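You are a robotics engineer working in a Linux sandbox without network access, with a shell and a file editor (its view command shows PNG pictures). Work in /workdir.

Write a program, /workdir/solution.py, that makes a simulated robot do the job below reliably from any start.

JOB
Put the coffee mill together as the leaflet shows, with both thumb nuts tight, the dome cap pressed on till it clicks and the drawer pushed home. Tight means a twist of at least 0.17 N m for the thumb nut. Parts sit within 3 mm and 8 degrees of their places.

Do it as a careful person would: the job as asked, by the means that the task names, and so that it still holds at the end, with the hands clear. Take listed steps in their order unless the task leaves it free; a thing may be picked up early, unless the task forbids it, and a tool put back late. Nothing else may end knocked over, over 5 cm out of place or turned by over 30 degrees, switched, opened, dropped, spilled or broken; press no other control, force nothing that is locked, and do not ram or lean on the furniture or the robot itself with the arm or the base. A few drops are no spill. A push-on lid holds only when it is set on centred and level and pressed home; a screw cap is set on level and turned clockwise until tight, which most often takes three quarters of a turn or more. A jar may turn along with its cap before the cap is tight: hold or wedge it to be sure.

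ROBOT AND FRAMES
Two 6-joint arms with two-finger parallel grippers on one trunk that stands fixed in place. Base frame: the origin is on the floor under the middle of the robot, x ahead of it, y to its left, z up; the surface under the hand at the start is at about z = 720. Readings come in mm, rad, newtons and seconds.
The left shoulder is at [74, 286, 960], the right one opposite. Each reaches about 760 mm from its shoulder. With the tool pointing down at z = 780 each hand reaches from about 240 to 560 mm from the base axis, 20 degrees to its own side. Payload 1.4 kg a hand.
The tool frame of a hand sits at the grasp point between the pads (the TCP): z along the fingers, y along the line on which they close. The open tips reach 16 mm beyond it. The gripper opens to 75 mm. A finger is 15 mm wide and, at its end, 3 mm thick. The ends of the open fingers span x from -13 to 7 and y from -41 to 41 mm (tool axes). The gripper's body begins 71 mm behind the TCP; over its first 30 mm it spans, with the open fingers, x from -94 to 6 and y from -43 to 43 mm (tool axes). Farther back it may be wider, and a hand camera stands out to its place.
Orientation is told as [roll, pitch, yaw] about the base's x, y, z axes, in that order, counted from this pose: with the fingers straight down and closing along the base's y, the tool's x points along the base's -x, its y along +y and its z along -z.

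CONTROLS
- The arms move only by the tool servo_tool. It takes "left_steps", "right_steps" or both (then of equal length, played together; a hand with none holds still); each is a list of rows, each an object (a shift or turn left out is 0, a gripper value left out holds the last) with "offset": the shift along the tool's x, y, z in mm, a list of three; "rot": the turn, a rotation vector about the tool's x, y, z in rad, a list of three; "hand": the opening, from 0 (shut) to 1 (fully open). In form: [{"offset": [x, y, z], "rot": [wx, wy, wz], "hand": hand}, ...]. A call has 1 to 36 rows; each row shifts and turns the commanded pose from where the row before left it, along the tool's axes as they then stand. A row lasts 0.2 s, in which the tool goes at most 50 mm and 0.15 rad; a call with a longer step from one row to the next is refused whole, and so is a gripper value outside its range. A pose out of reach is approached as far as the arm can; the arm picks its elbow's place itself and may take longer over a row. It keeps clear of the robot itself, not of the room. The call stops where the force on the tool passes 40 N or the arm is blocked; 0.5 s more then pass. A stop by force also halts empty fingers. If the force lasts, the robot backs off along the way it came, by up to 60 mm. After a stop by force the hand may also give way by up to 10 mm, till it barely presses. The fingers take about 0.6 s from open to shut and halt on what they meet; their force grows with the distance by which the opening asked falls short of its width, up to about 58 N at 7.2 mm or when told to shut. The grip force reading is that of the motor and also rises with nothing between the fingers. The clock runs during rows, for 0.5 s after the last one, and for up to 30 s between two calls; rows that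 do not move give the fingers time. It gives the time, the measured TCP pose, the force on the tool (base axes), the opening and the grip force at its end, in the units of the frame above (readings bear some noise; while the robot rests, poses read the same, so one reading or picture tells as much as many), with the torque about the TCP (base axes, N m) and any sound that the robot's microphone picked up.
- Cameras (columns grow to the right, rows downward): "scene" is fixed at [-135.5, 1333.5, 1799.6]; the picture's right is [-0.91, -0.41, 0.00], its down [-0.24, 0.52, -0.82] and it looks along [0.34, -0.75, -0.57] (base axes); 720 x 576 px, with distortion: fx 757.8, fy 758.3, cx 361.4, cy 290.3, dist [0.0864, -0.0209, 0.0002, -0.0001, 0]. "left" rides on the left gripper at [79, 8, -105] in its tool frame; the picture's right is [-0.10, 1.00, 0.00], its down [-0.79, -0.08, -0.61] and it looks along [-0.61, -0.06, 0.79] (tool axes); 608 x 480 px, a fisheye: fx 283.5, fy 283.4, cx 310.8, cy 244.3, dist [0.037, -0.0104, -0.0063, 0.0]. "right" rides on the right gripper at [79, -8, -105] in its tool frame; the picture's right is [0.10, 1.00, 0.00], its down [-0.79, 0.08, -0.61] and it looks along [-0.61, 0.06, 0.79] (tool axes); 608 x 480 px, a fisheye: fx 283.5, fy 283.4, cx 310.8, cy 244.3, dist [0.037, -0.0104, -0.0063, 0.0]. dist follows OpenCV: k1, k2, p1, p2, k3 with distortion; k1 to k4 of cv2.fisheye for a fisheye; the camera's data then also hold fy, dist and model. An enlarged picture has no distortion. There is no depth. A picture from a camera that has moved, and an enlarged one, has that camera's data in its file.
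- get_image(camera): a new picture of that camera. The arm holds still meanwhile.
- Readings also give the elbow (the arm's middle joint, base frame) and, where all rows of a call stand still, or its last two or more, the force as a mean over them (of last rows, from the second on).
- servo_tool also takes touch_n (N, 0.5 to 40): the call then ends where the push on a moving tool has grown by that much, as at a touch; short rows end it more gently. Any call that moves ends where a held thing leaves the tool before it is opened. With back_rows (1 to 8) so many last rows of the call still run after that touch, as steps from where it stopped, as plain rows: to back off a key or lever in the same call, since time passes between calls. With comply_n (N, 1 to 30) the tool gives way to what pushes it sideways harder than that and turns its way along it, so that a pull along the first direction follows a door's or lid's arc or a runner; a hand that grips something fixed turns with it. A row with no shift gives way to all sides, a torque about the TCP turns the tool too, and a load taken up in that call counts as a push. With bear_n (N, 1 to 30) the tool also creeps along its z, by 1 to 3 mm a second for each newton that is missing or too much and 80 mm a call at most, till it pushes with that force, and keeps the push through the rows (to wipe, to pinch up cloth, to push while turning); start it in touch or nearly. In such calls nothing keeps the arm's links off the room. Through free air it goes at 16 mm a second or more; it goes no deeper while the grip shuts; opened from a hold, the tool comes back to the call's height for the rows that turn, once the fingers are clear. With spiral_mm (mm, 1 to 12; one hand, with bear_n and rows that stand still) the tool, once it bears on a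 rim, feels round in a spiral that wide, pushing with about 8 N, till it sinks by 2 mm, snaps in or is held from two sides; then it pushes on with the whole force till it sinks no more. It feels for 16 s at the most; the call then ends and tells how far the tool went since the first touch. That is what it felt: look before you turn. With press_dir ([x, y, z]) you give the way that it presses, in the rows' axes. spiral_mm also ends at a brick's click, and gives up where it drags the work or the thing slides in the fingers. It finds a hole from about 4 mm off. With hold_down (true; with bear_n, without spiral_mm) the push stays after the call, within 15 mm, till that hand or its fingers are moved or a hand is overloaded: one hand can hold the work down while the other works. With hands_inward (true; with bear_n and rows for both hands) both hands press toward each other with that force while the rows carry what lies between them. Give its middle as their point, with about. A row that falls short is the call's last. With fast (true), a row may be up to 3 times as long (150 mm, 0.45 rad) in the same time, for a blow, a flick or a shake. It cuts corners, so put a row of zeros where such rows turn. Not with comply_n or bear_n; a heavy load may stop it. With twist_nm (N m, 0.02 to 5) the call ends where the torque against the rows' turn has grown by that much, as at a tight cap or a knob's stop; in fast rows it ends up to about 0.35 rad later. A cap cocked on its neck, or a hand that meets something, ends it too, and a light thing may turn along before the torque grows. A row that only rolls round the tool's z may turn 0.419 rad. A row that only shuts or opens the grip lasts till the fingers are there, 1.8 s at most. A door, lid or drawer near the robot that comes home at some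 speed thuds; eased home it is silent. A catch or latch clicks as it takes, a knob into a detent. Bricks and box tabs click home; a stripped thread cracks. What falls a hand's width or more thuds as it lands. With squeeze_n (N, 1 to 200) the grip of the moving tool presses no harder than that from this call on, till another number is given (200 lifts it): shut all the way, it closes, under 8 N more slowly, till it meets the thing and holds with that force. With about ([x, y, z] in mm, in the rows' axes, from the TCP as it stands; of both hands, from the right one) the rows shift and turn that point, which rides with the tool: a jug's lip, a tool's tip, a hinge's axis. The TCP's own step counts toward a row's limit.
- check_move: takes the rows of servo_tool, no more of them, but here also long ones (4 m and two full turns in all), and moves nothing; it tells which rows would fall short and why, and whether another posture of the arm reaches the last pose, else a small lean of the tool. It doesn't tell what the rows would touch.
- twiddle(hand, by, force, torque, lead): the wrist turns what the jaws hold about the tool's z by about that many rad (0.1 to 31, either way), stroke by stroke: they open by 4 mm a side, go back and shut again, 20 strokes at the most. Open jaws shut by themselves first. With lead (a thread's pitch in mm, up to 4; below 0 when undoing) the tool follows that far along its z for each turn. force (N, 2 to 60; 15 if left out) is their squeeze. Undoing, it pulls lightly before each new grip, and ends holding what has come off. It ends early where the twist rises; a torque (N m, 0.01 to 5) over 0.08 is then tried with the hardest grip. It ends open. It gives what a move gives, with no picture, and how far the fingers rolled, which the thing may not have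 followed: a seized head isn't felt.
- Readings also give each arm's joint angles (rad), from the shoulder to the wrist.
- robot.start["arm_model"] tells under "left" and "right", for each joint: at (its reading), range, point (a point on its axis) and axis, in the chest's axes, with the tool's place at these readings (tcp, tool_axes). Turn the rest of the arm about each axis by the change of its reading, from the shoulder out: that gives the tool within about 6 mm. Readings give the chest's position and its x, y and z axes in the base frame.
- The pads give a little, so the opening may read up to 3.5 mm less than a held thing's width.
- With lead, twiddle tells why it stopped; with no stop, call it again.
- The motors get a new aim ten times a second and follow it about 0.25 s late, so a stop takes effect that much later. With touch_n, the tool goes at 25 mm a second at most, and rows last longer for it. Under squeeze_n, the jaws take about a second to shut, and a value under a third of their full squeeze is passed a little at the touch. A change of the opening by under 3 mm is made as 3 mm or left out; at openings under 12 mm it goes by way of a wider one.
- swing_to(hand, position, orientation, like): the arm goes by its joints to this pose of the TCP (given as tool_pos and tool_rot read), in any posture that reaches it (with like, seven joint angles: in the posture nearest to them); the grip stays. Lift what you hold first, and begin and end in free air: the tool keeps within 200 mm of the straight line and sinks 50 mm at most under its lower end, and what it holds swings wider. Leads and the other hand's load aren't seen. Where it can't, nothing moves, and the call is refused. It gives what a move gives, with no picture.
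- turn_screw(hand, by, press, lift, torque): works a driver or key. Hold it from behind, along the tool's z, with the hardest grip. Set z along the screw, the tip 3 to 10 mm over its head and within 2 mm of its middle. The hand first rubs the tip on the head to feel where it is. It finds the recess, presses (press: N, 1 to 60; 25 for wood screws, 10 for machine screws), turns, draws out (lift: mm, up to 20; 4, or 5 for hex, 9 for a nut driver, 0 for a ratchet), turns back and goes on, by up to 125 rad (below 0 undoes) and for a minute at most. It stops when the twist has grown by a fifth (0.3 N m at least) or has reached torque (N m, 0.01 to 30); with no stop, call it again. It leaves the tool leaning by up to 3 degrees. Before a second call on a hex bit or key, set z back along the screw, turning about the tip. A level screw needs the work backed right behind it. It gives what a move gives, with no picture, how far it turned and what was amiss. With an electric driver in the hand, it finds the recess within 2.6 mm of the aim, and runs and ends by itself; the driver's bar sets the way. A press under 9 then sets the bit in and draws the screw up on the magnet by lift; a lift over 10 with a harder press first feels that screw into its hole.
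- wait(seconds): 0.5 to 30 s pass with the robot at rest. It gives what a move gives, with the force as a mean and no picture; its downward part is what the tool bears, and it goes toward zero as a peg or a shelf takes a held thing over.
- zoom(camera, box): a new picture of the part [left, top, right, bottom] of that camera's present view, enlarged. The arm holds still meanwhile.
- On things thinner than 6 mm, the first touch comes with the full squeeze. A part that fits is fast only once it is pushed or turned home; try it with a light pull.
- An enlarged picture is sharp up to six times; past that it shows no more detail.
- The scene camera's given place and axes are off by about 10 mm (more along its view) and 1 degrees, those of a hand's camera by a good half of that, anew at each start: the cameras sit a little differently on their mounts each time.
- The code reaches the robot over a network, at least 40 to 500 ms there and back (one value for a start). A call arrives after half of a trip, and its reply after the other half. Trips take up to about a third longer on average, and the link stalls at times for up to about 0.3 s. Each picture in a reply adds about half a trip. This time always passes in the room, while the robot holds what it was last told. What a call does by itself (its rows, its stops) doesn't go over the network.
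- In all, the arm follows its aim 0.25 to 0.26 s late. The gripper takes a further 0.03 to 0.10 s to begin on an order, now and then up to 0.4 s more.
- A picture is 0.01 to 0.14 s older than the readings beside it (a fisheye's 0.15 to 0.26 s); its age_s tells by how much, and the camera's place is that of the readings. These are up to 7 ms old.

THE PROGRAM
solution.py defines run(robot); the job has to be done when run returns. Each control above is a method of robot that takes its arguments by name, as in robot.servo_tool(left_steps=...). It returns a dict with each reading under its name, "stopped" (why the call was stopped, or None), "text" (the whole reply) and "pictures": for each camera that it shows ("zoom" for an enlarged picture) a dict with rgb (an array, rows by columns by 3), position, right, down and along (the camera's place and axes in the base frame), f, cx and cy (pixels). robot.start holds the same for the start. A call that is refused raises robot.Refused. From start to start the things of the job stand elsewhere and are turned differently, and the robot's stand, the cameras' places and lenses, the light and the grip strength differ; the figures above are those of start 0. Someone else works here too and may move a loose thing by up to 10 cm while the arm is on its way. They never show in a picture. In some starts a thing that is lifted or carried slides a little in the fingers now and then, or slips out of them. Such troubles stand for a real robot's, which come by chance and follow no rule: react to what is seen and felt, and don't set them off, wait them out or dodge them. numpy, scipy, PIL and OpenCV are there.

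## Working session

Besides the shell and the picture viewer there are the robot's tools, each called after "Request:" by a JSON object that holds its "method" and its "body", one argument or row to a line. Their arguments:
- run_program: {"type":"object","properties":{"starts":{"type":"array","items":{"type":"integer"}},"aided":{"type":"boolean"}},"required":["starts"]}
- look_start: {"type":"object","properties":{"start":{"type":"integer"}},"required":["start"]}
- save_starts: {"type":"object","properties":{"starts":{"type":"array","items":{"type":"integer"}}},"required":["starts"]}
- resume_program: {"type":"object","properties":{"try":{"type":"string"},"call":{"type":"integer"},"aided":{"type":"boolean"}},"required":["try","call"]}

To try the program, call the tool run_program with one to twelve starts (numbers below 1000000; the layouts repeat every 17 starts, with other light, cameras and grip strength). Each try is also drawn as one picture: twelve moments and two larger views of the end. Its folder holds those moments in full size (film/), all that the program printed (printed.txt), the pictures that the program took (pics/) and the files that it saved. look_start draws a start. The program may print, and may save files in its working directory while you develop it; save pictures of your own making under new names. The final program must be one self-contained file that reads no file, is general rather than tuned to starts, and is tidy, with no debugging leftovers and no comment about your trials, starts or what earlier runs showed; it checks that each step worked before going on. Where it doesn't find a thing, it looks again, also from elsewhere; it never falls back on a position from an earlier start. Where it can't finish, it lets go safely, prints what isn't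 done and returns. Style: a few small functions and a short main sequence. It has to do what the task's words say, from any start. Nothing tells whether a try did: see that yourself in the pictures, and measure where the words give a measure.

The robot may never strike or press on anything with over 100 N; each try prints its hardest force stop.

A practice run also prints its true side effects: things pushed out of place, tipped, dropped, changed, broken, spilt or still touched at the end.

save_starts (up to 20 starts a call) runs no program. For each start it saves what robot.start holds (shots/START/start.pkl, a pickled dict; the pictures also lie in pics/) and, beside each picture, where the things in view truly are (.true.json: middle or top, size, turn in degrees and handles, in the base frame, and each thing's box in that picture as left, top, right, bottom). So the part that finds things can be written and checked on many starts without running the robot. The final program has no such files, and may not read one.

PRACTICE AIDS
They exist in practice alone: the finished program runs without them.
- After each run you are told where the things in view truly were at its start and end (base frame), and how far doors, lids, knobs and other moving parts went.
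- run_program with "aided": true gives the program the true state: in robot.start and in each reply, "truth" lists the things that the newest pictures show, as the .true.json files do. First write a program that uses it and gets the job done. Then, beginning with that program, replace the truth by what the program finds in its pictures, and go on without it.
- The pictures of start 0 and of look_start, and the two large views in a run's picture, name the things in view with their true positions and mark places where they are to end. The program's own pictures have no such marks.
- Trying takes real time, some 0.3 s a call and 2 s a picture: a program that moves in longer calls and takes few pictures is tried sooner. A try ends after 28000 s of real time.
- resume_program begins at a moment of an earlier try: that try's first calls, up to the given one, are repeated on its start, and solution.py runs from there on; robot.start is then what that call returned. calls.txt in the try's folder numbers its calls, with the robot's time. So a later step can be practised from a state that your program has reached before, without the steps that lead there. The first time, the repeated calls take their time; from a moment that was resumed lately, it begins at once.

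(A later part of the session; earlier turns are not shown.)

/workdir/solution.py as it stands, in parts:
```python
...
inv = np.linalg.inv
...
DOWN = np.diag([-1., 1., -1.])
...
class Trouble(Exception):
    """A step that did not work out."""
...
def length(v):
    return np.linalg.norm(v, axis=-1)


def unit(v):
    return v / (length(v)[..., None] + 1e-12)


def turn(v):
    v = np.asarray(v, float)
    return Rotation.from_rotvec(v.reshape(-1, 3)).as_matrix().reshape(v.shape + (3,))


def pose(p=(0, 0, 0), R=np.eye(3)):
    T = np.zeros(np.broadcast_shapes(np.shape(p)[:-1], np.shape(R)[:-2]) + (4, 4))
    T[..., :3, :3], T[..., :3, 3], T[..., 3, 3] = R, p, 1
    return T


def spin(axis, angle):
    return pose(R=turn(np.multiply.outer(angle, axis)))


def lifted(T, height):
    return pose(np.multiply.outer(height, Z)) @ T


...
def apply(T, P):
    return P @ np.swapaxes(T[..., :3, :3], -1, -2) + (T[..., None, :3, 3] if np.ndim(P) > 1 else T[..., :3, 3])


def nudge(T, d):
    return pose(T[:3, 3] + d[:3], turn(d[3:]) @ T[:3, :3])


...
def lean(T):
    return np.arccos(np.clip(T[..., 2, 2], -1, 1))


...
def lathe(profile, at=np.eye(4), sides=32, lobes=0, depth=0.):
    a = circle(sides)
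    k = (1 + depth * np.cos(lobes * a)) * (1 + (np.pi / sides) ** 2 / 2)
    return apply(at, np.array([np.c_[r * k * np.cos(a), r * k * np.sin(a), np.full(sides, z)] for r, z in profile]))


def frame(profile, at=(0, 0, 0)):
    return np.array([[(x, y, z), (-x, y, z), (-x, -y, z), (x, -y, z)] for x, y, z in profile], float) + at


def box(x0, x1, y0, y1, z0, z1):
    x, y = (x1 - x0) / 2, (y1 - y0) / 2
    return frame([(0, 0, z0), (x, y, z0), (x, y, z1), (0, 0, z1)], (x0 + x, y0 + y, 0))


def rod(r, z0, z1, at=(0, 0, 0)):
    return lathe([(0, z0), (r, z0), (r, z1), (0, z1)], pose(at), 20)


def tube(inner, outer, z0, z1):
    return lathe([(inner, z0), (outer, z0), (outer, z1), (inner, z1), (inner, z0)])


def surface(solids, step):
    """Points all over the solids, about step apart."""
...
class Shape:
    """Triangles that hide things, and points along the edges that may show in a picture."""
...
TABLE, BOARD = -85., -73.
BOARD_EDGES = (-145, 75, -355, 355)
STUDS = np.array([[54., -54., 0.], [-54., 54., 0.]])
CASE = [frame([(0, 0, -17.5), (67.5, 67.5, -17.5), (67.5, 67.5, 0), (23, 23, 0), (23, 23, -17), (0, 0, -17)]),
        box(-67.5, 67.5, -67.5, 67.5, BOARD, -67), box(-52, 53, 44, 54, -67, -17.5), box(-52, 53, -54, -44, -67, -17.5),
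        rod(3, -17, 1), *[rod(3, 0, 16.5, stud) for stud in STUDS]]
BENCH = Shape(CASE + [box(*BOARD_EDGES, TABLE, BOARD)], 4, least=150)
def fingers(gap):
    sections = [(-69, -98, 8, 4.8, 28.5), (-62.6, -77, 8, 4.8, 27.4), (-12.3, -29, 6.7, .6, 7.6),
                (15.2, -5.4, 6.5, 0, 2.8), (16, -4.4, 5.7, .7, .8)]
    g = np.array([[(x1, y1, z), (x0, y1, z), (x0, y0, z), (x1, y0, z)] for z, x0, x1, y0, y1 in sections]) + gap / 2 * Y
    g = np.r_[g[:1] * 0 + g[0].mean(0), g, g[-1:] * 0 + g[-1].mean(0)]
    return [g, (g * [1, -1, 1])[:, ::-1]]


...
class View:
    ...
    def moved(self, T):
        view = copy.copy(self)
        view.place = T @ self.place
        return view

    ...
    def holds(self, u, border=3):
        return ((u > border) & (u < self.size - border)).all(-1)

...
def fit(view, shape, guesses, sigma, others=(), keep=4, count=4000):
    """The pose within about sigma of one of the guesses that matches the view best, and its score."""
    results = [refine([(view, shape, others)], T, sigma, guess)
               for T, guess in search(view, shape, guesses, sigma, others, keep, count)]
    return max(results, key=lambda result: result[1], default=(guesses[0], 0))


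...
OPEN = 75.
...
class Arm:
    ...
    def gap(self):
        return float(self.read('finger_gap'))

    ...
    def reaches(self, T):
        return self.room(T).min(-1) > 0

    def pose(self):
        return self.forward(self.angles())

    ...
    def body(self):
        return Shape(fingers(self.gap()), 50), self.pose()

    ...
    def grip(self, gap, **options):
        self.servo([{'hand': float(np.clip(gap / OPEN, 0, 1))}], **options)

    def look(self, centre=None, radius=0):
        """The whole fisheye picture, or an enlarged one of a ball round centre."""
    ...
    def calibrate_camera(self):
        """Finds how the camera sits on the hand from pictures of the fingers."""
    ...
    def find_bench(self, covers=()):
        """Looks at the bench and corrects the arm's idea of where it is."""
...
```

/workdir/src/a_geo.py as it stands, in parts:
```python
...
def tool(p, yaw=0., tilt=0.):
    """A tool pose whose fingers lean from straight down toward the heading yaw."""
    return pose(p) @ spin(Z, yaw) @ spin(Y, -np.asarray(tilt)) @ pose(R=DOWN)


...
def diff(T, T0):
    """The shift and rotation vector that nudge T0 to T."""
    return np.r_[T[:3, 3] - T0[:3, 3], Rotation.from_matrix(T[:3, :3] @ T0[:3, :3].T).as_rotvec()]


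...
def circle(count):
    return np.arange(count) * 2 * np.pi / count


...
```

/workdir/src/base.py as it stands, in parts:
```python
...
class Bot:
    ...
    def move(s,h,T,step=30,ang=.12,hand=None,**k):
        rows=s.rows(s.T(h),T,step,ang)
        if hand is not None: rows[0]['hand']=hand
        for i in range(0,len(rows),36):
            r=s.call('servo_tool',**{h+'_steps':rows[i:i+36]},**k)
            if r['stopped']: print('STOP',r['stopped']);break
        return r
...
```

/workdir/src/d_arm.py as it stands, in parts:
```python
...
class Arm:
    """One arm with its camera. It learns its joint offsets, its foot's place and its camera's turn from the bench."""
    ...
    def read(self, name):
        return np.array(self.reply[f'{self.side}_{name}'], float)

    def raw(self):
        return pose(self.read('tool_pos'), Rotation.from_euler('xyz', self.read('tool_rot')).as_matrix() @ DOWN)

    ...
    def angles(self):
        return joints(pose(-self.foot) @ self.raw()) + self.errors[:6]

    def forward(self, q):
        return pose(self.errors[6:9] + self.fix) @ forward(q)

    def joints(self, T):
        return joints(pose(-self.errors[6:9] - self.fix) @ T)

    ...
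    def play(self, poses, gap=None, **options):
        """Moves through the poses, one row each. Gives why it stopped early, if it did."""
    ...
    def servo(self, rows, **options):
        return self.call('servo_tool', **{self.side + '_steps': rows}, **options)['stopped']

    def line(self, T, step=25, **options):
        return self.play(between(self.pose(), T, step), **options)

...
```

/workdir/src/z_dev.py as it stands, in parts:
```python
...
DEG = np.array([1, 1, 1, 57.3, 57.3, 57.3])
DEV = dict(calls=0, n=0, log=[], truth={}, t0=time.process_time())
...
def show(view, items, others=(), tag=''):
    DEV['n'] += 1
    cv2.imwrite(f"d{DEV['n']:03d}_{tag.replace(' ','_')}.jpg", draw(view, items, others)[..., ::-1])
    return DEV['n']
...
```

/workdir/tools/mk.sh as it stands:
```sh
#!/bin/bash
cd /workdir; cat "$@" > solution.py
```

Request:
{"method": "run_program", "body": {
  "starts": [5,7],
  "aided": true
}}

```text
start 5: the program ran to its end; ended at 149 s after 79 calls; force stops 0; side effects: none; picture: runs/007_start5/film.png
truly, at the start (base frame, mm): brass bush middle [389.0, -94.0, 725.0], turned -6.0 degrees; ring burr middle [646.0, -291.0, 746.0], turned -40.0 degrees; burr spindle middle [575.0, -205.0, 777.0], turned -174.0 degrees; bean hopper middle [515.0, 98.0, 758.0], turned -90.0 degrees; notched collar middle [484.0, -349.0, 736.0], turned -157.0 degrees; mill crank middle [468.0, -266.0, 747.0], turned -90.0 degrees; grounds drawer middle [513.0, 284.0, 754.0], turned -42.0 degrees; thumb nut middle [514.0, -168.0, 739.0], turned -40.0 degrees; thumb nut middle [405.0, -257.0, 727.0], turned -135.0 degrees; dome cap middle [404.0, -325.0, 728.0], turned -156.0 degrees; coffee mill case middle [585.0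, -65.0, 777.0], turned -90.0 degrees; mill board middle [550.0, -65.0, 726.0], turned -90.0 degrees
truly, at the end (base frame, mm): brass bush middle [389.0, -94.0, 725.0], turned -6.0 degrees; ring burr middle [646.0, -291.0, 746.0], turned -40.0 degrees; burr spindle middle [575.0, -205.0, 777.0], turned -174.0 degrees; bean hopper middle [515.0, 98.0, 758.0], turned -90.0 degrees; notched collar middle [484.0, -349.0, 736.0], turned -157.0 degrees; mill crank middle [468.0, -266.0, 747.0], turned -90.0 degrees; grounds drawer middle [513.0, 284.0, 754.0], turned -42.0 degrees; thumb nut middle [514.0, -168.0, 739.0], turned -40.0 degrees; thumb nut middle [405.0, -257.0, 727.0], turned -135.0 degrees; dome cap middle [404.0, -325.0, 728.0], turned -156.0 degrees; coffee mill case middle [585.0, -65.0, 777.0], turned -90.0 degrees; mill board middle [550.0, -65.0, 726.0], turned -90.0 degrees; coffee mill leaflet middle [815.0, 146.0, 853.0], turned -80.0 degrees
.07 -0.32 -0.73] [-0.05  0.25 -0.48  0.58  0.15  0.34]  true [-0.44  1.63 -0.3  -0.59  0.42  0.58]
   [-0.7  -0.37  0.39] [ 0.02 -0.04 -0.18  0.52 -0.05  0.12]
   [-1.12 -0.17 -1.  ] [ 0.05  0.06 -0.05  0.35 -0.03  0.14]
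   [ 0.19  0.41 -0.4 ] [-0.    0.1  -0.07 -0.06  0.11 -0.02]  true [ 0.04  1.48  0.27 -0.09  0.1   0.48]
     down [1.73 0.26 2.9 ] true [ 1.64  1.84  3.69  0.08 -0.18  0.48]
uni
   [-0.08 -4.21 -5.06] [-0.22  0.23  0.67 -0.64 -0.64 -0.34]
   [0.46 0.75 0.68] [ 0.02  0.14 -0.45  0.38  0.11  0.05]
   [-0.35  0.56 -0.72] [ 0.07  0.02  0.16 -0.23 -0.1  -0.25]  true [-0.01  0.37 -0.18 -0.24  0.24 -0.06]
   [0.97 0.39 0.9 ] [-0.07  0.13 -0.44  0.28  0.32  0.32]
   [-1.35 -1.26 -2.93] [ 0.04  0.15  0.18  0.13 -0.35 -0.05]
   [-0.11  0.03  1.79] [ 0.02 -0.37  0.42 -0.37 -0.03  0.02]  true [ 0.07 -0.27  2.24 -0.2  -0.06  0.06]
     down [-0.07  1.78  4.79] true [ 0.45  1.19  5.57 -0.08 -0.08  0.5 ]
   [ 1.27 -0.57 -1.83] [-0.08  0.29  0.01 -0.45 -0.14 -0.19]
   [-1.15 -0.14 -1.99] [ 0.02  0.16 -0.01  0.21  0.06 -0.  ]
   [-0.94 -0.04 -1.31] [ 0.04 -0.02  0.33 -0.24 -0.02  0.03]  true [-0.48 -0.79 -0.68 -0.38  0.35  0.13]
   [ 1.17 -1.32  0.37] [-0.19  0.19 -0.55  0.56  0.08  0.05]
   [ 1.21 -0.02  2.14] [-0.01 -0.09 -0.25  0.12 -0.18 -0.12]
   [-1.04  0.89 -0.49] [ 0.05 -0.07  0.27 -0.2   0.22 -0.14]  true [-0.73  0.15 -0.22 -0.06  0.29  0.28]
     down [0.53 1.83 3.65] true [ 1.32  1.45  4.55 -0.21 -0.22  0.39]
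dither
   [-1.95 -0.72 -6.6 ] [-0.04  0.38  0.72 -0.74  0.21  0.16]
   [ 0.42 -0.43 -0.84] [-0.06  0.16 -0.12  0.02  0.07  0.19]
   [1.07 0.27 2.46] [-0.02 -0.17 -0.12 -0.03 -0.07 -0.33]  true [ 0.43  2.17  2.59  0.1  -0.1   0.18]
   [-0.88 -1.57 -1.58] [-0.09 -0.07  0.43 -0.18 -0.02  0.18]
   [-0.01  3.3   2.71] [ 0.28 -0.23  0.05 -0.31  0.04 -0.06]
   [ 1.55 -1.79  1.12] [-0.26  0.09 -0.48  0.46  0.16  0.17]  true [ 0.69  0.19  1.13 -0.26  0.16  0.38]
     down [-0.6   0.3   2.29] true [ 0.14 -0.41  3.03 -0.23  0.02  0.05]
   [-1.92  0.42 -6.84] [ 0.09  0.6   0.31 -0.42  0.01 -0.22]
   [ 2.19 -0.    2.8 ] [-0.06  0.03 -0.61  0.34 -0.03  0.21]
   [ 0.57 -0.18  0.71] [ 0.   -0.02 -0.11  0.06 -0.09  0.18]  true [ 0.54  0.79  1.43 -0.44 -0.02  0.35]
   [-1.76  0.71 -1.16] [ 0.01 -0.03  0.22  0.04  0.38 -0.18]
   [ 0.6  -1.29 -0.29] [ 0.01  0.03 -0.01  0.   -0.53 -0.03]
   [0.88 0.98 1.28] [ 0.01  0.03 -0.24  0.    0.2   0.16]  true [ 0.88  1.55  1.63 -0.1  -0.06  0.63]
     down [-0.1  -0.03  3.4 ] true [-0.13  1.02  4.13 -0.18  0.27  0.33]

start 7: the program ran to its end; ended at 136 s after 79 calls; force stops 0; side effects: none; picture: runs/007_start7/film.png
truly, at the start (base frame, mm): brass bush middle [320.0, 27.0, 725.0], turned 24.0 degrees; ring burr middle [563.0, -377.0, 744.0], turned -57.0 degrees; burr spindle middle [484.0, -203.0, 777.0], turned 127.0 degrees; bean hopper middle [465.0, 148.0, 758.0], turned -90.0 degrees; notched collar middle [427.0, -428.0, 724.0], turned 172.0 degrees; mill crank middle [402.0, -218.0, 747.0], turned -141.0 degrees; grounds drawer middle [483.0, 325.0, 754.0], turned -54.0 degrees; thumb nut middle [483.0, -131.0, 739.0], turned -105.0 degrees; thumb nut middle [550.0, -186.0, 739.0], turned 99.0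 degrees; dome cap middle [567.0, -265.0, 740.0], turned -122.0 degrees; coffee mill case middle [535.0, -15.0, 777.0], turned -90.0 degrees; mill board middle [500.0, -15.0, 726.0], turned -90.0 degrees
truly, at the end (base frame, mm): brass bush middle [320.0, 27.0, 725.0], turned 24.0 degrees; ring burr middle [563.0, -377.0, 744.0], turned -57.0 degrees; burr spindle middle [484.0, -203.0, 777.0], turned 127.0 degrees; bean hopper middle [465.0, 148.0, 758.0], turned -90.0 degrees; notched collar middle [427.0, -428.0, 724.0], turned 172.0 degrees; mill crank middle [402.0, -218.0, 747.0], turned -141.0 degrees; grounds drawer middle [483.0, 325.0, 754.0], turned -54.0 degrees; thumb nut middle [483.0, -131.0, 739.0], turned -105.0 degrees; thumb nut middle [550.0, -186.0, 739.0], turned 99.0 degrees; dome cap middle [567.0, -265.0, 740.0], turned -122.0 degrees; coffee mill case middle [535.0, -15.0, 777.0], turned -90.0 degrees; mill board middle [500.0, -15.0, 726.0], turned -90.0 degrees; coffee mill leaflet middle [736.0, 248.0, 853.0], turned -90.0 degrees
.66 -0.46  0.37] [-0.02  0.01 -0.36  0.78  0.06 -0.01]  true [-1.43  1.93  0.18 -0.54  0.63  0.35]
   [-1.66 -0.51 -0.88] [ 0.06 -0.06  0.11  0.33 -0.06 -0.07]
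   [ 0.38  0.49 -0.34] [ 0.01  0.08  0.02 -0.25  0.04  0.01]
   [ 0.47  0.29 -0.15] [-0.01  0.06  0.01 -0.22  0.06  0.03]  true [-0.55  2.92 -0.55 -0.15  0.07  0.52]
     down [0.92 0.46 3.56] true [-0.34  3.1   3.71 -0.27  0.09  0.44]
uni
   [-1.24 -2.19 -6.27] [-0.03  0.62  0.04  0.15 -0.33 -0.08]
   [1.71 0.17 1.68] [-0.12  0.03 -0.36  0.12  0.11 -0.1 ]
   [ 0.91 -0.13  1.5 ] [-0.07 -0.08 -0.16  0.11  0.08  0.14]  true [ 1.17  0.27  1.32 -0.32  0.07  0.1 ]
   [ 0.14 -0.78 -0.43] [ 0.02 -0.03  0.2  -0.23 -0.33 -0.07]
   [ 0.24 -0.77  0.17] [-0.09 -0.02 -0.07  0.17  0.   -0.05]
   [-1.23  0.73 -0.55] [ 0.03 -0.1   0.36 -0.32  0.31 -0.12]  true [-0.95  0.94 -0.78 -0.15  0.33  0.12]
     down [-0.31  0.38  1.88] true [-0.64  1.4   1.93 -0.41  0.36  0.36]
   [ 0.31  0.23 -2.92] [ 0.15  0.43 -0.05 -0.3  -0.49 -0.1 ]
   [ 0.24  0.07 -0.45] [-0.01  0.09 -0.03 -0.08  0.03  0.1 ]
   [ 0.12 -0.61  0.85] [-0.13 -0.11 -0.07  0.24  0.16 -0.19]  true [ 0.32 -0.04  0.54 -0.19  0.4  -0.08]
   [ 0.96 -0.2   0.61] [-0.06  0.01 -0.09 -0.06 -0.03 -0.05]
   [-0.22  0.69  0.24] [ 0.12  0.01 -0.07  0.06 -0.09  0.21]
   [-0.66 -0.3   0.14] [-0.   -0.12  0.12  0.08  0.   -0.12]  true [-0.35 -0.   -0.32 -0.2   0.3   0.1 ]
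     down [1.33 1.16 4.  ] true [ 1.12  1.72  4.01 -0.03 -0.54  0.08]
dither
   [-1.16 -0.66 -4.72] [-0.06  0.46  0.09 -0.06  0.34  0.5 ]
   [-0.53  0.32 -3.07] [ 0.07  0.28  0.26 -0.5  -0.06 -0.01]
   [-0.13  1.67  4.35] [ 0.09 -0.46 -0.09  0.21  0.15 -0.31]  true [-0.58  2.78  3.93  0.29  0.02  0.37]
   [ 0.43 -0.59  1.38] [ 0.01 -0.12 -0.14  0.27 -0.22  0.24]
   [-0.84 -0.61 -3.  ] [-0.05  0.22  0.22 -0.2   0.09 -0.18]
   [ 0.1  -0.2  -1.32] [ 0.01  0.13  0.11 -0.25 -0.09  0.08]  true [-0.18  0.92 -2.06 -0.33  0.17  0.35]
     down [1.3  0.28 6.45] true [ 1.13  1.98  6.51 -0.24 -0.15  0.15]
   [-0.12  0.95 -4.07] [ 0.09  0.68 -0.4   0.1   0.   -0.01]
   [-0.12 -0.04 -2.79] [ 0.02  0.27  0.25 -0.54 -0.07 -0.01]
   [-1.42 -1.2  -0.38] [-0.09 -0.25  0.46 -0.06  0.27  0.3 ]  true [-2.26  0.53 -0.68 -0.51  0.46  0.56]
   [1.67 0.47 2.58] [-0.02 -0.14 -0.16 -0.13 -0.17 -0.26]
   [-0.96  0.17  0.75] [ 0.03 -0.16  0.    0.29  0.14  0.05]
   [1.56 0.38 1.4 ] [-0.12  0.08 -0.41  0.17  0.22  0.02]  true [ 0.9   2.03  1.08 -0.01  0.14  0.5 ]
     down [-0.36 -0.47  1.76] true [-0.75  1.24  1.89 -0.29  0.38  0.46]
```

```bash
cd /workdir && head -12 runs/007_start5/printed.txt; cat >> src/z_dev.py <<'E'
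import builtins
_logf = open('log.txt', 'w')
def print(*a, **k):
    builtins.print(*a, **k, file=_logf, flush=True)
E
cat > /tmp/x4.py <<'E'
def swing(arm,T):
    q0,q1=arm.angles(),arm.joints(T)
    n=int(np.abs(q1-q0).max()/.05)+2
    return arm.play(arm.forward(np.linspace(q0,q1,n)[1:]))
def run(robot):
    L,R=Arm(robot,'left'),Arm(robot,'right');rng=np.random.default_rng(0)
    swing(L,tool([-220,400,220],0.2,.3));swing(R,tool([0,0,60],.5,.7))
    T0=R.raw();q0=R.read('joint angles');cmd=np.zeros(3);out=[]
    def step(d,n=1,still=0,tag=''):
        nonlocal cmd
        cmd=cmd+d
        R.servo([{'offset':(T0[:3,:3].T@np.array(d,float)/n).tolist()}]*n+[{}]*still)
        out.append((tag,cmd,diff(R.raw(),T0),R.read('joint angles')-q0,R.read('wrist_force'),R.read('wrist_torque'),R.reply['t']))
    for k in range(4): step(0*Z,tag='still')
    for ax in (Z,np.array([-.48,.88,0]),np.array([.88,.48,0])):
        for s,n in((-1,14),(1,22),(-1,8)):
            for k in range(n): step(ax*s*.7,tag='stair')
    for d in(-10,10,-10,10):
        step(d*Z,5,tag='big')
        for k in range(3): step(0*Z,tag='still')
    for d in(-10,10,-10,10):
        step(d*Z,25,tag='slow')
        for k in range(2): step(0*Z,tag='still')
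    pickle.dump(out,open('o.pkl','wb'))
E
tools/mk.sh src/[a-d]_*.py src/z_dev.py /tmp/x4.py
```

```text
cam True [  76.88  -10.82 -102.44]
True True [-0.  0. -0.] [-1.12 -0.03 -0.04 -0.1   2.26 -1.64] [-528.05 -236.69  154.71] [-0.13 -0.    0.1 ] 0.5
True True [-0.24 -0.12  0.22] [-1.68 -0.49  0.48  0.1   2.4  -1.18] [-526.11 -233.13  155.05] [-0.16 -0.21  0.04] 0.3
True True [ 0.25 -0.23 -1.21] [-2.08  0.    0.03  0.29  2.47 -0.83] [-527.95 -231.01  155.25] [-0.03 -0.47  0.  ] 0.3
True True [ 0.12 -0.08  0.63] [-1.74 -0.18  0.2   0.38  2.44 -1.14] [-525.9  -232.89  155.33] [-0.07 -0.5   0.01] 0.1
True True [-1.12  0.07 -1.88] [-1.12  0.24  0.46 -0.23  2.48 -1.8 ] [-525.54 -238.05  158.85] [-0.02 -0.5  -0.1 ] 0.2
True True [-0.02  0.2  -1.47] [-1.04  0.57 -0.02  0.02  2.52 -1.82] [-525.86 -239.16  158.77] [ 0.01 -0.53 -0.09] 0.2
[ 1.  1.  1. -1.  1.  1.] [ 0.    0.48  0.36 -0.83  0.    0.  ]
plain
   [0.86 1.42 1.31] [ 0.04 -0.06  0.04 -0.4   0.18 -0.09]
   [-0.77  0.25 -0.56] [-0.    0.08 -0.15  0.33  0.18 -0.08]
   [ 0.37 -0.85  0.05] [ 0.05  0.03 -0.12  0.17 -0.51 -0.05]  true [ 0.48 -0.68  0.63 -0.66  0.15 -0.19]
```

Request:
{"method": "run_program", "body": {
  "starts": [5],
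  "aided": true
}}

```text
start 5: the program ran to its end; ended at 199 s after 166 calls; force stops 0; side effects: none; picture: runs/008_start5/film.png
truly, at the start (base frame, mm): brass bush middle [389.0, -94.0, 725.0], turned -6.0 degrees; ring burr middle [646.0, -291.0, 746.0], turned -40.0 degrees; burr spindle middle [575.0, -205.0, 777.0], turned -174.0 degrees; bean hopper middle [515.0, 98.0, 758.0], turned -90.0 degrees; notched collar middle [484.0, -349.0, 736.0], turned -157.0 degrees; mill crank middle [468.0, -266.0, 747.0], turned -90.0 degrees; grounds drawer middle [513.0, 284.0, 754.0], turned -42.0 degrees; thumb nut middle [514.0, -168.0, 739.0], turned -40.0 degrees; thumb nut middle [405.0, -257.0, 727.0], turned -135.0 degrees; dome cap middle [404.0, -325.0, 728.0], turned -156.0 degrees; coffee mill case middle [585.0, -65.0, 777.0], turned -90.0 degrees; mill board middle [550.0, -65.0, 726.0], turned -90.0 degrees
truly, at the end (base frame, mm): brass bush middle [389.0, -94.0, 725.0], turned -6.0 degrees; ring burr middle [646.0, -291.0, 746.0], turned -40.0 degrees; burr spindle middle [575.0, -205.0, 777.0], turned -174.0 degrees; bean hopper middle [515.0, 98.0, 758.0], turned -90.0 degrees; notched collar middle [484.0, -349.0, 736.0], turned -157.0 degrees; mill crank middle [468.0, -266.0, 747.0], turned -90.0 degrees; grounds drawer middle [513.0, 284.0, 754.0], turned -42.0 degrees; thumb nut middle [514.0, -168.0, 739.0], turned -40.0 degrees; thumb nut middle [405.0, -257.0, 727.0], turned -135.0 degrees; dome cap middle [404.0, -325.0, 728.0], turned -156.0 degrees; coffee mill case middle [585.0, -65.0, 777.0], turned -90.0 degrees; mill board middle [550.0, -65.0, 726.0], turned -90.0 degrees; coffee mill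 leaflet middle [815.0, 146.0, 853.0], turned -80.0 degrees
```

```bash
cd /workdir && cat > /tmp/a.py <<'E'
import pickle,numpy as np,cv2
np.set_printoptions(precision=2,suppress=True,linewidth=170)
o=pickle.load(open('runs/008_start5/o.pkl','rb'))
def plot(series,fn,W=1500,h=260):
    im=np.full((h*len(series),W,3),255,np.uint8)
    for j,(S,lo,hi) in enumerate(series):
        for v in np.arange(np.ceil(lo),hi,1 if hi-lo<30 else 5):
            y=int(h*j+h*(hi-v)/(hi-lo));cv2.line(im,(0,y),(W,y),(150,150,150) if v==0 else (230,230,230),1)
        for s,c in S:
            P=np.c_[np.linspace(5,W-5,len(s)),h*j+h*(hi-np.array(s))/(hi-lo)].astype(np.int32)
            cv2.polylines(im,[P],False,c,1,cv2.LINE_AA)
            for p in P: cv2.circle(im,tuple(p),2,c,-1)
    cv2.imwrite(fn,im)
B=np.array([[.88,.48,0],[-.48,.88,0],[0,0,1]])
C=np.array([B@a[1] for a in o]);M=np.array([B@a[2][:3] for a in o]);F=np.array([B@a[4] for a in o])
plot([([(C[:,k],(0,0,0)),(M[:,k],(0,0,255))],-12,8) for k in range(3)]+[([(F[:,0],(0,0,255)),(F[:,1],(0,160,0)),(F[:,2],(255,0,0))],-20,20)],'v/a.png')
E
python3 /tmp/a.py
```

```text
(no output)
```

View /workdir/v/a.png

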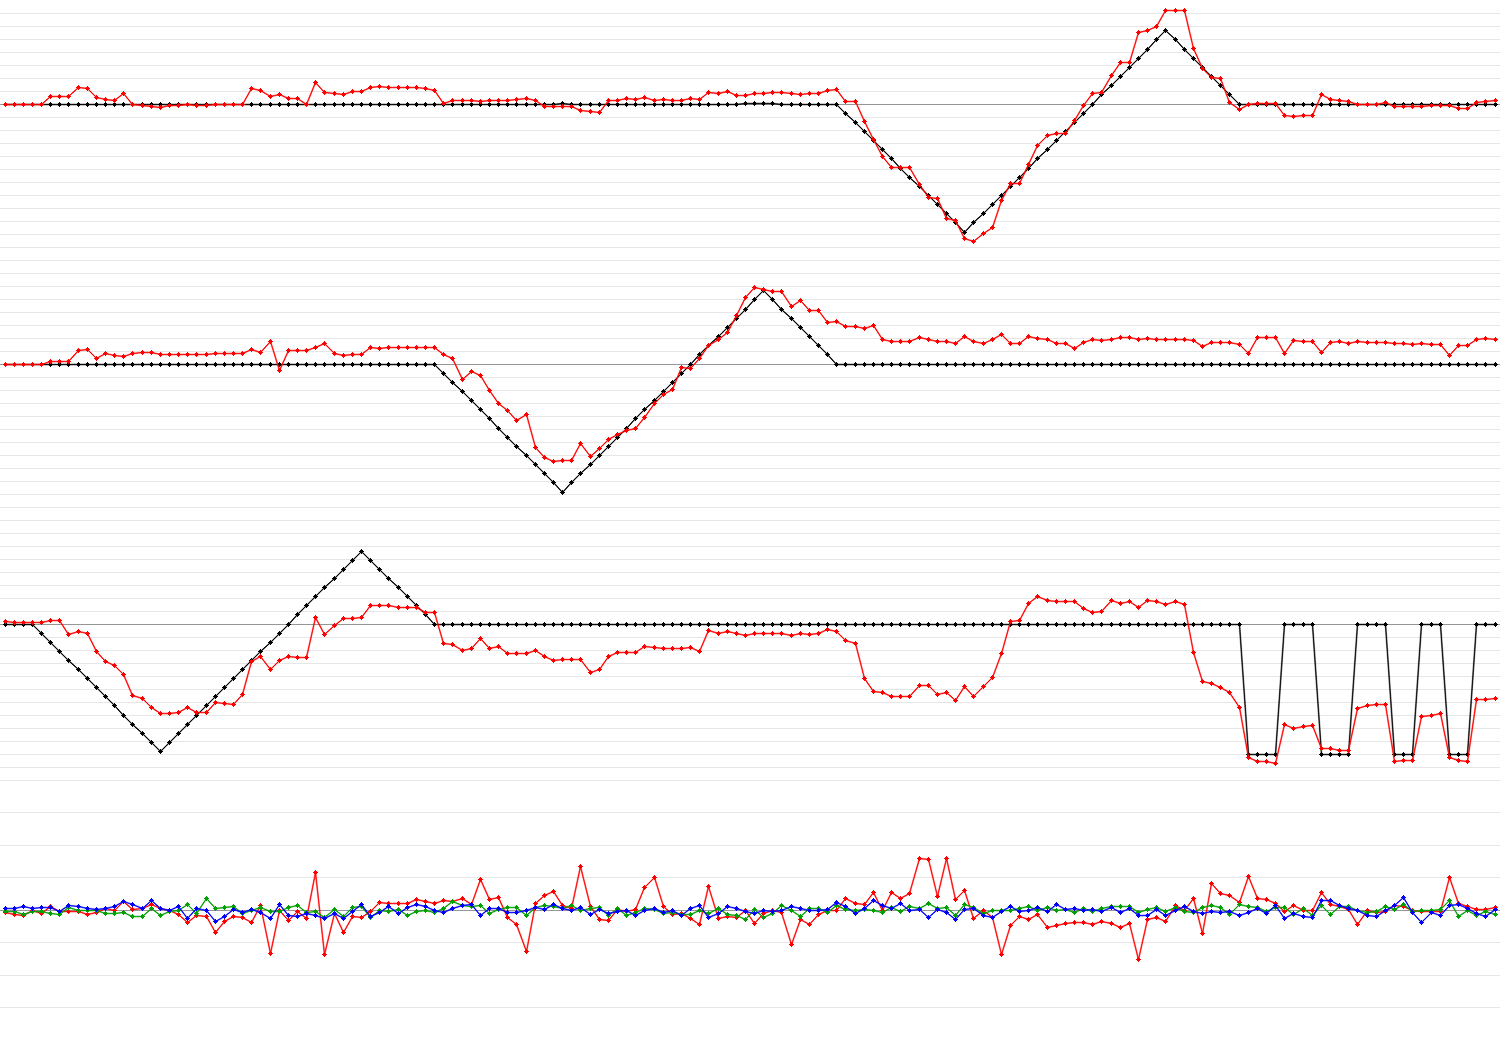

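```bash
cd /workdir
cat > src/e_parts.py <<'E'


# ---------------------------------------------------------------- the parts

PAD_SPOTS = np.array([(2, 0, 12), (-1, 0, 12), (1, 0, 9), (-2, 0, 9), (-3, 0, 5), (-6, 0, 0)], float)


def hold(centre, height, width, headings=circle(24), flaw=0.):
    """Grasps (tool poses in the part's frame) on an upright band of a part, with their widths and flaws."""
    tilts = np.radians(np.arange(-132, 133, 6))
    G = (tool(centre, np.reshape(headings, (-1, 1, 1)), tilts[:, None]) @ pose(-PAD_SPOTS)).reshape(-1, 4, 4)
    x, _, z = np.moveaxis(apply(inv(G), centre + np.outer(np.linspace(-.5, .5, 7) * height, Z)), -1, 0)
    inside = np.minimum.reduce([6.5 - x, 16 - z, .76 * (x + 5.4) + .65 * (15.2 - z)])
    return G, np.full(len(G), width), flaw + 5 * (1 - np.clip(inside / 3 + .2, 0, 1).mean(1))


class Part:
    """A loose part: its shape, the ways to hold it, and the poses in which it sits in the mill."""

    def __init__(self, name, solids, holds, seat, rise, turns=24):
        self.name, self.rise = name, rise
        self.points = surface(solids, 1.5)
        self.middle = (self.points.min(0) + self.points.max(0)) / 2
        self.radius = length(self.points - self.middle).max()
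        self.shape = Shape(solids, np.clip(self.radius / 25, 1, 3))
        self.grasps, self.widths, self.flaws = map(np.concatenate, zip(*holds))
        self.seats = seat @ spin(Z, circle(turns))
        self.pose, self.mounted = None, False

    def centre(self, T=None):
        return apply(self.pose if T is None else T, self.middle)

    def way_in(self, seats):
        """The part's poses at the start and at the end of its way into the seats."""
        return lifted(seats, self.rise), seats


class Drawer(Part):
    def way_in(self, seats):
        return pose([-112, 0, 6]) @ seats, pose([-48, 0, 3]) @ seats


def make_parts():
    drawer = [frame([(0, 0, 0), (45.5, 42, 0), (45.5, 42, 36.6), (42, 38.5, 36.6), (42, 38.5, 4), (0, 0, 4)], (45.5, 0, 0)),
              box(-7, 0, -48, 48, 0, 43.5),
              lathe([(3.5, 0), (3.5, 7), (8.7, 9), (8.7, 17), (6, 20), (0, 20)], pose([-7, 0, 24]) @ spin(Y, -np.pi / 2), 20)]
    burr = [frame([(11, 11, 0), (22, 22, 0), (22, 22, 17.7), (21.9, 21.9, 17.7)]),
            lathe([(21.5, 17.7), (21.1, 17.7), (21.1, 28.1), (16.5, 28.1), (16.5, 0)])]
    spindle = [lathe([(0, 0), (14.3, 0), (14.3, 6.6), (6.5, 24), (4.8, 24), (4.8, 62.2), (0, 62.2)]),
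               box(-3.3, 3.3, -3.3, 3.3, 62.2, 81.7), lathe([(2.9, 81.7), (2.9, 87.5), (2.4, 89), (1.5, 90), (0, 90)], sides=20)]
    hopper = [box(-65, 65, -65, 65, 0, 2.2), lathe([(21, 2.2), (33, 22.7), (39.5, 39.7), (36.8, 39.7), (18, 2.2)]),
              tube(5.6, 11, 34, 52.8), *[lathe([(3.9, 2.25), (3.8, 2.25), (3.8, 0)], pose(s), 20) for s in STUDS]]
    nut = [lathe([(3.3, 0), (8, 0), (8, 3.7), (12.3, 3.7), (12.3, 14), (3.3, 14), (3.3, 0)])]
    collar = [lathe([(5, 0), (16, 0), (16, 9), (5, 9), (5, 0)], sides=48, lobes=12, depth=.05)]
    crank = [frame([(4, 4, 0), (8.9, 8.9, 0), (8.9, 8.9, 10.8), (4, 4, 10.8), (4, 4, 0)]), box(8.9, 80, -5.7, 5.7, 0, 4),
             lathe([(5.2, 4), (5.8, 11), (9.6, 15), (12, 18.4), (11.7, 26.7), (9.6, 29.5), (5.4, 31.5), (0, 31.8)], pose(73 * X), 20)]
    cap = [lathe([(0, 0), (8, 0), (8, 11), (6.7, 13.5), (5, 15.8), (0, 16.5)])]
    two, four = circle(2), circle(4)
    return [
        Drawer('drawer', drawer, [hold((16, y, 29), 14, 3.5, two) for y in (-40.2, 40.2)]
               + [hold((-3.5, 0, 37), 12, 7, two + np.pi / 2)], pose([-52, 0, -67]), 0, turns=1),
        Part('bush', [tube(3.6, 8, 0, 10)], [hold((0, 0, 5), 10, 16)], pose(-17.5 * Z), 24),
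        Part('burr', burr, [hold((0, 0, 23), 10, 42), hold((0, 0, 12), 11, 44, four, 1)], pose(-17.5 * Z), 26, turns=4),
        Part('spindle', spindle, [hold((0, 0, 48), 16, 9.6), hold((0, 0, 72), 16, 7, four)], pose(-7.5 * Z), 26, turns=4),
        Part('hopper', hopper, [hold((0, 0, 47), 11, 22)], pose(), 92, turns=2),
        *[Part('nut', nut, [hold((0, 0, 9), 10, 24.5)], pose(stud + 2.2 * Z), 22) for stud in STUDS],
        Part('collar', collar, [hold((0, 0, 4.5), 9, 32)], pose(53 * Z), 36),
        Part('crank', crank, [hold((0, 0, 6), 10, 18, two), hold((0, 0, 8), 6, 18, two + np.pi / 2, 1)],
             pose(62 * Z) @ spin(Z, -np.pi / 2), 28, turns=1),
        Part('cap', cap, [hold((0, 0, 6.5), 9, 16)], pose(73 * Z), 16)]
E
cat > src/f_plan.py <<'E'


# ---------------------------------------------------------------- planning

CELL, CORNER, CELLS = 2., np.array([-640., -760.]), (500, 760)
MARGINS, CROWDING = (1.5, 4, 8, 14), np.array([np.inf, 2, 1, .4])
SLACK = 12
FINGER_POINTS = surface(fingers(0), 6)
FINGER_POINTS = np.r_[FINGER_POINTS[FINGER_POINTS[:, 2] > -24], surface(fingers(0), 12)]
PALM_POINTS = surface([box(-101, 11, -48, 48, -100, -67), rod(36, -190, -100, (-43.5, 0, 0))], 16)
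CASE_POINTS = surface(CASE, 1.5)


def hand_points(arm, gap):
    """Points on the hand and its camera, in the tool frame, each with the height it has to keep clear."""
    spread = FINGER_POINTS + np.outer(np.where(FINGER_POINTS[:, 1] < 0, -gap / 2, gap / 2), Y)
    camera = apply(arm.camera(), surface([box(-14, 14, -14, 14, -27, 2)], 14))
    points = np.r_[spread, PALM_POINTS, camera, np.linspace(camera.mean(0), [0, 0, -140], 10)]
    return points, .6 + .06 * np.maximum(0, length(points - 16 * Z) - gap / 2 - 15)


def cells(P):
    return tuple(np.moveaxis(np.clip(((P[..., :2] - CORNER) / CELL + .5).astype(int), 0, np.array(CELLS) - 1), -1, 0))


def disc(radius):
    k = np.arange(-int(radius + .5), int(radius + .5) + 1)
    return (np.hypot(k[:, None], k) <= radius + .3).astype(np.uint8)


def cell_places():
    return np.moveaxis(np.indices(CELLS), 0, -1) * CELL + CORNER


def ground(P):
    """The height of the bare bench under P."""
    x0, x1, y0, y1 = BOARD_EDGES
    return np.where((P[..., 0] >= x0) & (P[..., 0] <= x1) & (P[..., 1] >= y0) & (P[..., 1] <= y1), BOARD, TABLE)


class Terrain:
    """The height of everything on the bench, widened by each of the margins."""

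    def __init__(self, heights, points):
        self.heights = heights.astype(np.float32)
        np.maximum.at(self.heights, cells(points), points[:, 2])
        self.widened = np.stack([cv2.dilate(self.heights, disc(m / CELL)) for m in MARGINS], -1)

    def crowding(self, T, points, clear):
        """A cost for each pose by how near the points come to anything: infinite where they hit."""
        costs = []
        for some in np.array_split(T, 1 + len(T) // 500):
            P = apply(some, points)
            near = (self.widened[cells(P)] > (P[..., 2] - clear)[..., None]).any(1)
            costs.append(np.where(near, CROWDING, 0).sum(1))
        return np.concatenate(costs)


def strain(arm, T):
    """A cost for each tool pose by how near the joints are to their limits: infinite past them."""
    room = arm.room(T)
    return np.where((room.min(-1) > 0) & (T[..., 2, 2] < -.3), 12 * (np.maximum(0, .4 - room) ** 2).sum(-1), np.inf)


def effort(arm, terrain, part, places, grasps, widths, above=None):
    """The cost of having the open hand round the part at each of its places, and of coming there from above."""
    T = places @ grasps
    cost = strain(arm, T) + strain(arm, lifted(T, 25) if above is None else above @ grasps)
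    alone = Terrain(np.full(CELLS, -1e3), part.points)
    for width in np.unique(widths):
        hand, i = hand_points(arm, width + SLACK), np.isfinite(cost) & (widths == width)
        if i.any():
            cost[i] += terrain.crowding(T[i], *hand)
            own, back = np.unique(np.broadcast_to(grasps, T.shape)[i], axis=0, return_inverse=True)
            cost[i] += np.where(np.isinf(alone.crowding(own, hand[0], 0)), np.inf, 0)[back.ravel()]
    return cost


def seating_effort(arm, terrain, part, grasps, widths):
    """For each grasp and seat, the cost of putting the part in."""
    starts, ends = part.way_in(part.seats)
    return effort(arm, terrain, part, ends, grasps[:, None], np.repeat(widths[:, None], len(ends), 1), starts)


def route(arm, terrain, T, gap, load=None):
    """Tool poses along a free way to T. The load is points that ride with the tool."""
    points, clear = hand_points(arm, gap)
    if load is not None:
        points, clear = np.r_[points, load], np.r_[clear, np.zeros(len(load))]
    ends, ways = (arm.pose(), T), []
    for height in (-85, -30, 0, 30, 60, 100, 140, 180):
        stops = arm.joints(np.array([ends[0], *(drawn_in(arm, lifted(E, max(0, height - E[2, 3]))) for E in ends), T]))
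        legs = [np.linspace(a, b, 2 + int(np.abs(b - a) @ [10, 10, 7, 4, 4, 3] * 4))[1:] for a, b in zip(stops, stops[1:])]
        way = arm.forward(np.concatenate(legs))
        away = np.minimum(*(length(apply(way, points[::40]) - apply(E, points[::40])).max(1) for E in ends))
        cost = np.minimum(terrain.crowding(way[:, None][:, 0], points, clear), 30) * (away > 4)
        cost += np.minimum(terrain.crowding(way, points, clear + 10), 6) * (away > 30)
        ways.append((cost.sum() + .01 * height, way))
    return min(ways, key=lambda entry: entry[0])[1]


def drawn_in(arm, T):
    """T, moved toward the shoulder as far as it takes to reach it."""
    options = pose(np.outer(np.arange(0, 200, 8), unit((arm.errors[6:9] - T[:3, 3]) * [1, 1, 0]))) @ T
    return options[np.argmax(arm.reaches(options))]


def paced(way, start):
    """Thins a dense way out to rows that speed up and slow down gently."""
    way = np.r_[[start], way]
    steps = np.array([diff(B, A) for A, B in zip(way, way[1:])])
    total = np.r_[0, np.cumsum(np.maximum(length(steps[:, :3]) / 44, length(steps[:, 3:]) / .135) + 1e-6)]
    count = int(total[-1]) + 4
    speeds = np.minimum(1, np.minimum(np.arange(1, count + 1), np.arange(count, 0, -1)) / 3)
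    marks = np.interp(np.cumsum(speeds) / speeds.sum() * total[-1], total, np.arange(len(way)))
    return [nudge(way[k], steps[k] * (mark - k)) for mark, k in zip(marks, np.minimum(marks.astype(int), len(steps) - 1))]
E
cat > src/g_work.py <<'E'


# ---------------------------------------------------------------- handling the parts

class Workshop:
    """The two arms and what is known of the bench."""

    def __init__(self, robot):
        self.left, self.right = Arm(robot, 'left'), Arm(robot, 'right')
        self.parts = make_parts()
        self.heights = ground(cell_places())

    def terrain(self, without=None):
        things = [apply(p.pose, p.points) for p in self.parts if p.pose is not None and p is not without]
        stand = cell_places()[..., 0] < self.right.errors[6] + 105
        return Terrain(np.where(stand, 95, self.heights), np.concatenate([CASE_POINTS, *things]))

    def covers(self, without=None):
        """The things that may hide others."""
        return [(p.shape, p.pose) for p in self.parts if p.pose is not None and p is not without]

    def travel(self, arm, T, gap=None, part=None):
        """Moves the hand to T, round whatever is in the way. The part is the one that it holds."""
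        load = None if part is None else apply(part.in_hand, part.points[::1 + len(part.points) // 300])
        way = route(arm, self.terrain(part), T, max(arm.gap(), gap or 0), load)
        if arm.play(paced(way, arm.pose()), gap):
            raise Trouble('the hand was stopped on its way')


def settle(arm, T, within=.8, tries=5):
    """Takes up what the soft joints leave of a move."""
    for _ in range(tries):
        error = diff(T, arm.pose())
        if length(error[:3] * [1, 1, .7]) < within and length(error[3:]) < .012:
            break
        arm.line(T, 6)
E
cat > /tmp/x5.py <<'E'
def yaw_of(T): return np.arctan2(T[1,0],T[0,0])
def calibrate(shop):
    L,R=shop.left,shop.right
    for arm in(L,R): shop.travel(arm,tool([-220,arm.sign*400,220],arm.sign*.2,.3))
    for arm in(R,L):
        s=arm.sign
        for k,(p,yaw,tilt) in enumerate((([-200,200,190],-.3,.2),([-150,130,120],-1.0,0.),([-170,20,100],.3,.1),([-60,200,130],-1.2,.3),([-30,20,70],-.5,.7))):
            T=drawn_in(arm,tool(np.array(p)*[1,s,1],yaw*s,tilt));shop.travel(arm,T)
            if k==0: print('cam',arm.calibrate_camera(),arm.lens[:3,3])
            print(arm.find_bench(),arm.fix,end=' ')
        print(arm.errors[:6]*57,arm.errors[6:9],arm.errors[9:]*57)
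        shop.travel(arm,tool([-220,arm.sign*400,220],arm.sign*.2,.3))
def from_truth(shop):
    tr=DEV['truth'];case=np.array([*tr['coffee mill case'][0]['centre'][:2],805.])
    for p in shop.parts:
        ts={tuple(t['centre']):t for n,l in tr.items() if n.split()[-1]==p.name for t in l};ts=sorted(ts.values(),key=lambda t:t['centre'])
        t=ts[-1 if p.name=='nut' and p.seats[0,0,3]>0 else 0];y=np.radians(t['yaw']+(0 if p.name=='crank' else 90));p.guesses=[]
        for tl in [np.zeros(3)] if t['tilt']<2 else [np.radians(t['tilt'])*np.array([np.cos(a),np.sin(a),0]) for a in circle(12)]:
            for dy in ([0] if p.name!='collar' else [0,.13,.26,.39]):
                R=turn(tl)@turn([0,0,y+dy]);p.guesses.append(pose(t['centre']-case-R@p.middle,R))
        p.pose=p.guesses[0]
def see(shop,arm,part,guesses,sigma,tag):
    v=arm.look(part.centre(guesses[0]),part.radius+12);others=[arm.body(),*shop.covers(part),(BENCH,np.eye(4))]
    T,s=fit(v,part.shape,guesses,sigma,others,count=4000*min(4,len(guesses)))
    n=show(v,[(part.shape,T)],others,part.name+' '+tag);print(f' d{n} {part.name} {tag} score {s:.2f}',T[:3,3],'lean',round(lean(T)*57,1),'moved',diff(T,guesses[0])*DEG)
    return T,s
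def see_held(shop,arm,part,tag):
    P=arm.pose();v=arm.look(part.centre(P@part.in_hand),part.radius+12).moved(inv(P));others=[(s,inv(P)@T) for s,T in[arm.body(),*shop.covers(part),(BENCH,np.eye(4))]]
    T,s=fit(v,part.shape,[part.in_hand],(2,1,2,.02,.06,.02),others)
    n=show(v,[(part.shape,T)],others,part.name+' '+tag);print(f' d{n} held {part.name} {tag} score {s:.2f} moved',diff(T,part.in_hand)*DEG,'world',(arm.pose()@T)[:3,3],round(lean(arm.pose()@T)*57,1))
    part.in_hand=T;return s
def pick(shop,arm,part):
    c=part.centre();az=np.arctan2(*(c-arm.errors[6:9])[1::-1])
    if len(part.guesses)>1:
        shop.travel(arm,drawn_in(arm,tool(c+70*Z,az,.3)),OPEN)
        part.pose,s=see(shop,arm,part,part.guesses,(5,5,4,.06,.06,.06),'first')
    t=time.process_time();terrain=shop.terrain(part)
    cost=effort(arm,terrain,part,part.pose,part.grasps,part.widths)+part.flaws
    i=np.argsort(cost)[:600];i=i[np.isfinite(cost[i])]
    total=cost[i,None]+seating_effort(arm,terrain,part,part.grasps[i],part.widths[i])
    a,k=np.unravel_index(total.argmin(),total.shape);G,w=part.grasps[i[a]],part.widths[i[a]];part.seat=part.seats[k]
    print('plan',part.name,len(i),'cost',cost[i[a]],part.flaws[i[a]],total.min(),'G',G[:3,3],'tilt',np.degrees(np.arccos(-G[2,2])).round(),'w',w,'yaw',np.degrees(yaw_of(part.pose@G@pose(R=DOWN))).round(),np.degrees(yaw_of(part.seat@G@pose(R=DOWN))).round(),'t',round(time.process_time()-t,1))
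    if not np.isfinite(total.min()): raise Trouble('no grasp')
    shop.travel(arm,lifted(part.pose@G,25),w+SLACK+4)
    def keep(T,old):
        return T if len(part.seats)<24 else T@spin(Z,-yaw_of(inv(old)@T))
    T,s=see(shop,arm,part,[part.pose],(4,4,3,.03,.03,.05),'hover');part.pose=keep(T,part.pose)
    arm.line(lifted(part.pose@G,3),8);settle(arm,part.pose@G)
    for k in range(3):
        T,s=see(shop,arm,part,[part.pose],(2,2,1.5,.02,.02,.03),'at');part.pose=keep(T,part.pose)
        e=diff(arm.pose(),part.pose@G);print('   off',e*DEG)
        if length(e[:3])<1.5:break
        settle(arm,part.pose@G)
    part.in_hand=inv(arm.pose())@part.pose;part.width=w
    arm.grip(0);print('   gap',arm.gap(),arm.read('finger_force'))
    arm.line(lifted(arm.pose(),30),8);see_held(shop,arm,part,'lifted')
def align(shop,arm,part,height):
    for k in range(3):
        T=lifted(part.seat,height)@inv(part.in_hand);settle(arm,T)
        arm.find_bench([(part.shape,arm.pose()@part.in_hand),*shop.covers(part)])
        if k==0: see_held(shop,arm,part,'above')
        e=diff(arm.pose()@part.in_hand,lifted(part.seat,height));print('   align',e*DEG,'fix',arm.fix)
        if length(e[:2])<1: break
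def where(arm,part): return diff(arm.pose()@part.in_hand,part.seat)*DEG
def feel(arm,part,**k):
    arm.servo([{}]*3,press_dir=(arm.raw()[:3,:3].T@arm.raw()[:3,:3]@arm.pose()[:3,:3].T@-Z).tolist(),**k);print('   at',where(arm,part))
def release(shop,arm,part):
    part.pose=arm.pose()@part.in_hand
    arm.line(arm.pose());arm.grip(part.width+SLACK);arm.line(lifted(arm.pose(),20),8);arm.find_bench(shop.covers(part))
    part.pose,s=see(shop,arm,part,[part.pose],(3,3,4,.05,.05,.05),'released')
def checkpoint(shop,name):
    r=shop.left.robot;shop.left.robot=shop.right.robot=None
    keep=[a.reply for a in(shop.left,shop.right)]
    for a in(shop.left,shop.right): a.reply={k:v for k,v in a.reply.items() if k!='pictures'}
    pickle.dump((shop.__dict__ and pack(shop),DEV['calls']),open(f'cp_{name}.pkl','wb'));shop.left.robot=shop.right.robot=r;print('CHECKPOINT',name,DEV['calls'])
def pack(shop):
    return dict(heights=shop.heights,arms=[{k:v for k,v in a.__dict__.items() if k not in('robot','fisheye')} for a in(shop.left,shop.right)],parts=[{k:v for k,v in p.__dict__.items() if k in('pose','mounted','in_hand','seat','width','guesses')} for p in shop.parts])
def restore(robot,path):
    d,DEV['calls']=pickle.load(open(path,'rb'));st=robot.start
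    class Fake: start=pickle.load(open('/workdir/shots/0/start.pkl','rb'))
    shop=Workshop(Fake);shop.heights=d['heights']
    for a,v in zip((shop.left,shop.right),d['arms']): a.__dict__.update(v);a.robot=robot
    for p,v in zip(shop.parts,d['parts']): p.__dict__.update(v)
    return shop
E
cat > /tmp/m.py <<'E'
def run(robot):
    shop=Workshop(robot);calibrate(shop);from_truth(shop);checkpoint(shop,'cal');arm=shop.right
    for part,h in zip(shop.parts[1:4],(20,20,10)):
        pick(shop,arm,part)
        shop.travel(arm,lifted(part.seat,part.rise)@inv(part.in_hand),part=part)
        align(shop,arm,part,part.rise);checkpoint(shop,part.name)
        for z in np.arange(part.rise-3,h-7,-3):
            arm.line(lifted(part.seat,z)@inv(part.in_hand),2);print('   z',z,where(arm,part),arm.read('wrist_force'))
        feel(arm,part,bear_n=8,spiral_mm=4);see_held(shop,arm,part,'in')
        release(shop,arm,part)
E
cp /tmp/x5.py old/x5.py; tools/mk.sh src/[a-g]_*.py src/z_dev.py old/x5.py /tmp/m.py; cd /tmp && OMP_NUM_THREADS=1 python3 - <<'E'
import time;t=time.time()
exec(open('/workdir/solution.py').read())
class Fake: start=pickle.load(open('/workdir/shots/5/start.pkl','rb'))
shop=Workshop(Fake);builtins.print(time.time()-t,len(hand_points(shop.right,30)[0]))
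arm=shop.right;part=shop.parts[1];part.pose=pose([-190,-30,-85]);terrain=shop.terrain(part);t=time.time()
cost=effort(arm,terrain,part,part.pose,part.grasps,part.widths)+part.flaws
i=np.argsort(cost)[:600];i=i[np.isfinite(cost[i])]
total=cost[i,None]+seating_effort(arm,terrain,part,part.grasps[i],part.widths[i]);builtins.print(len(i),total.min(),time.time()-t)
t=time.time();w=route(arm,terrain,tool([-100,-100,0],.3,.3),30);builtins.print(len(w),len(paced(w,arm.pose())),time.time()-t)
E
```

```text
1.5373942852020264 831
124 inf 0.3415360450744629
49 9 0.06499910354614258
```

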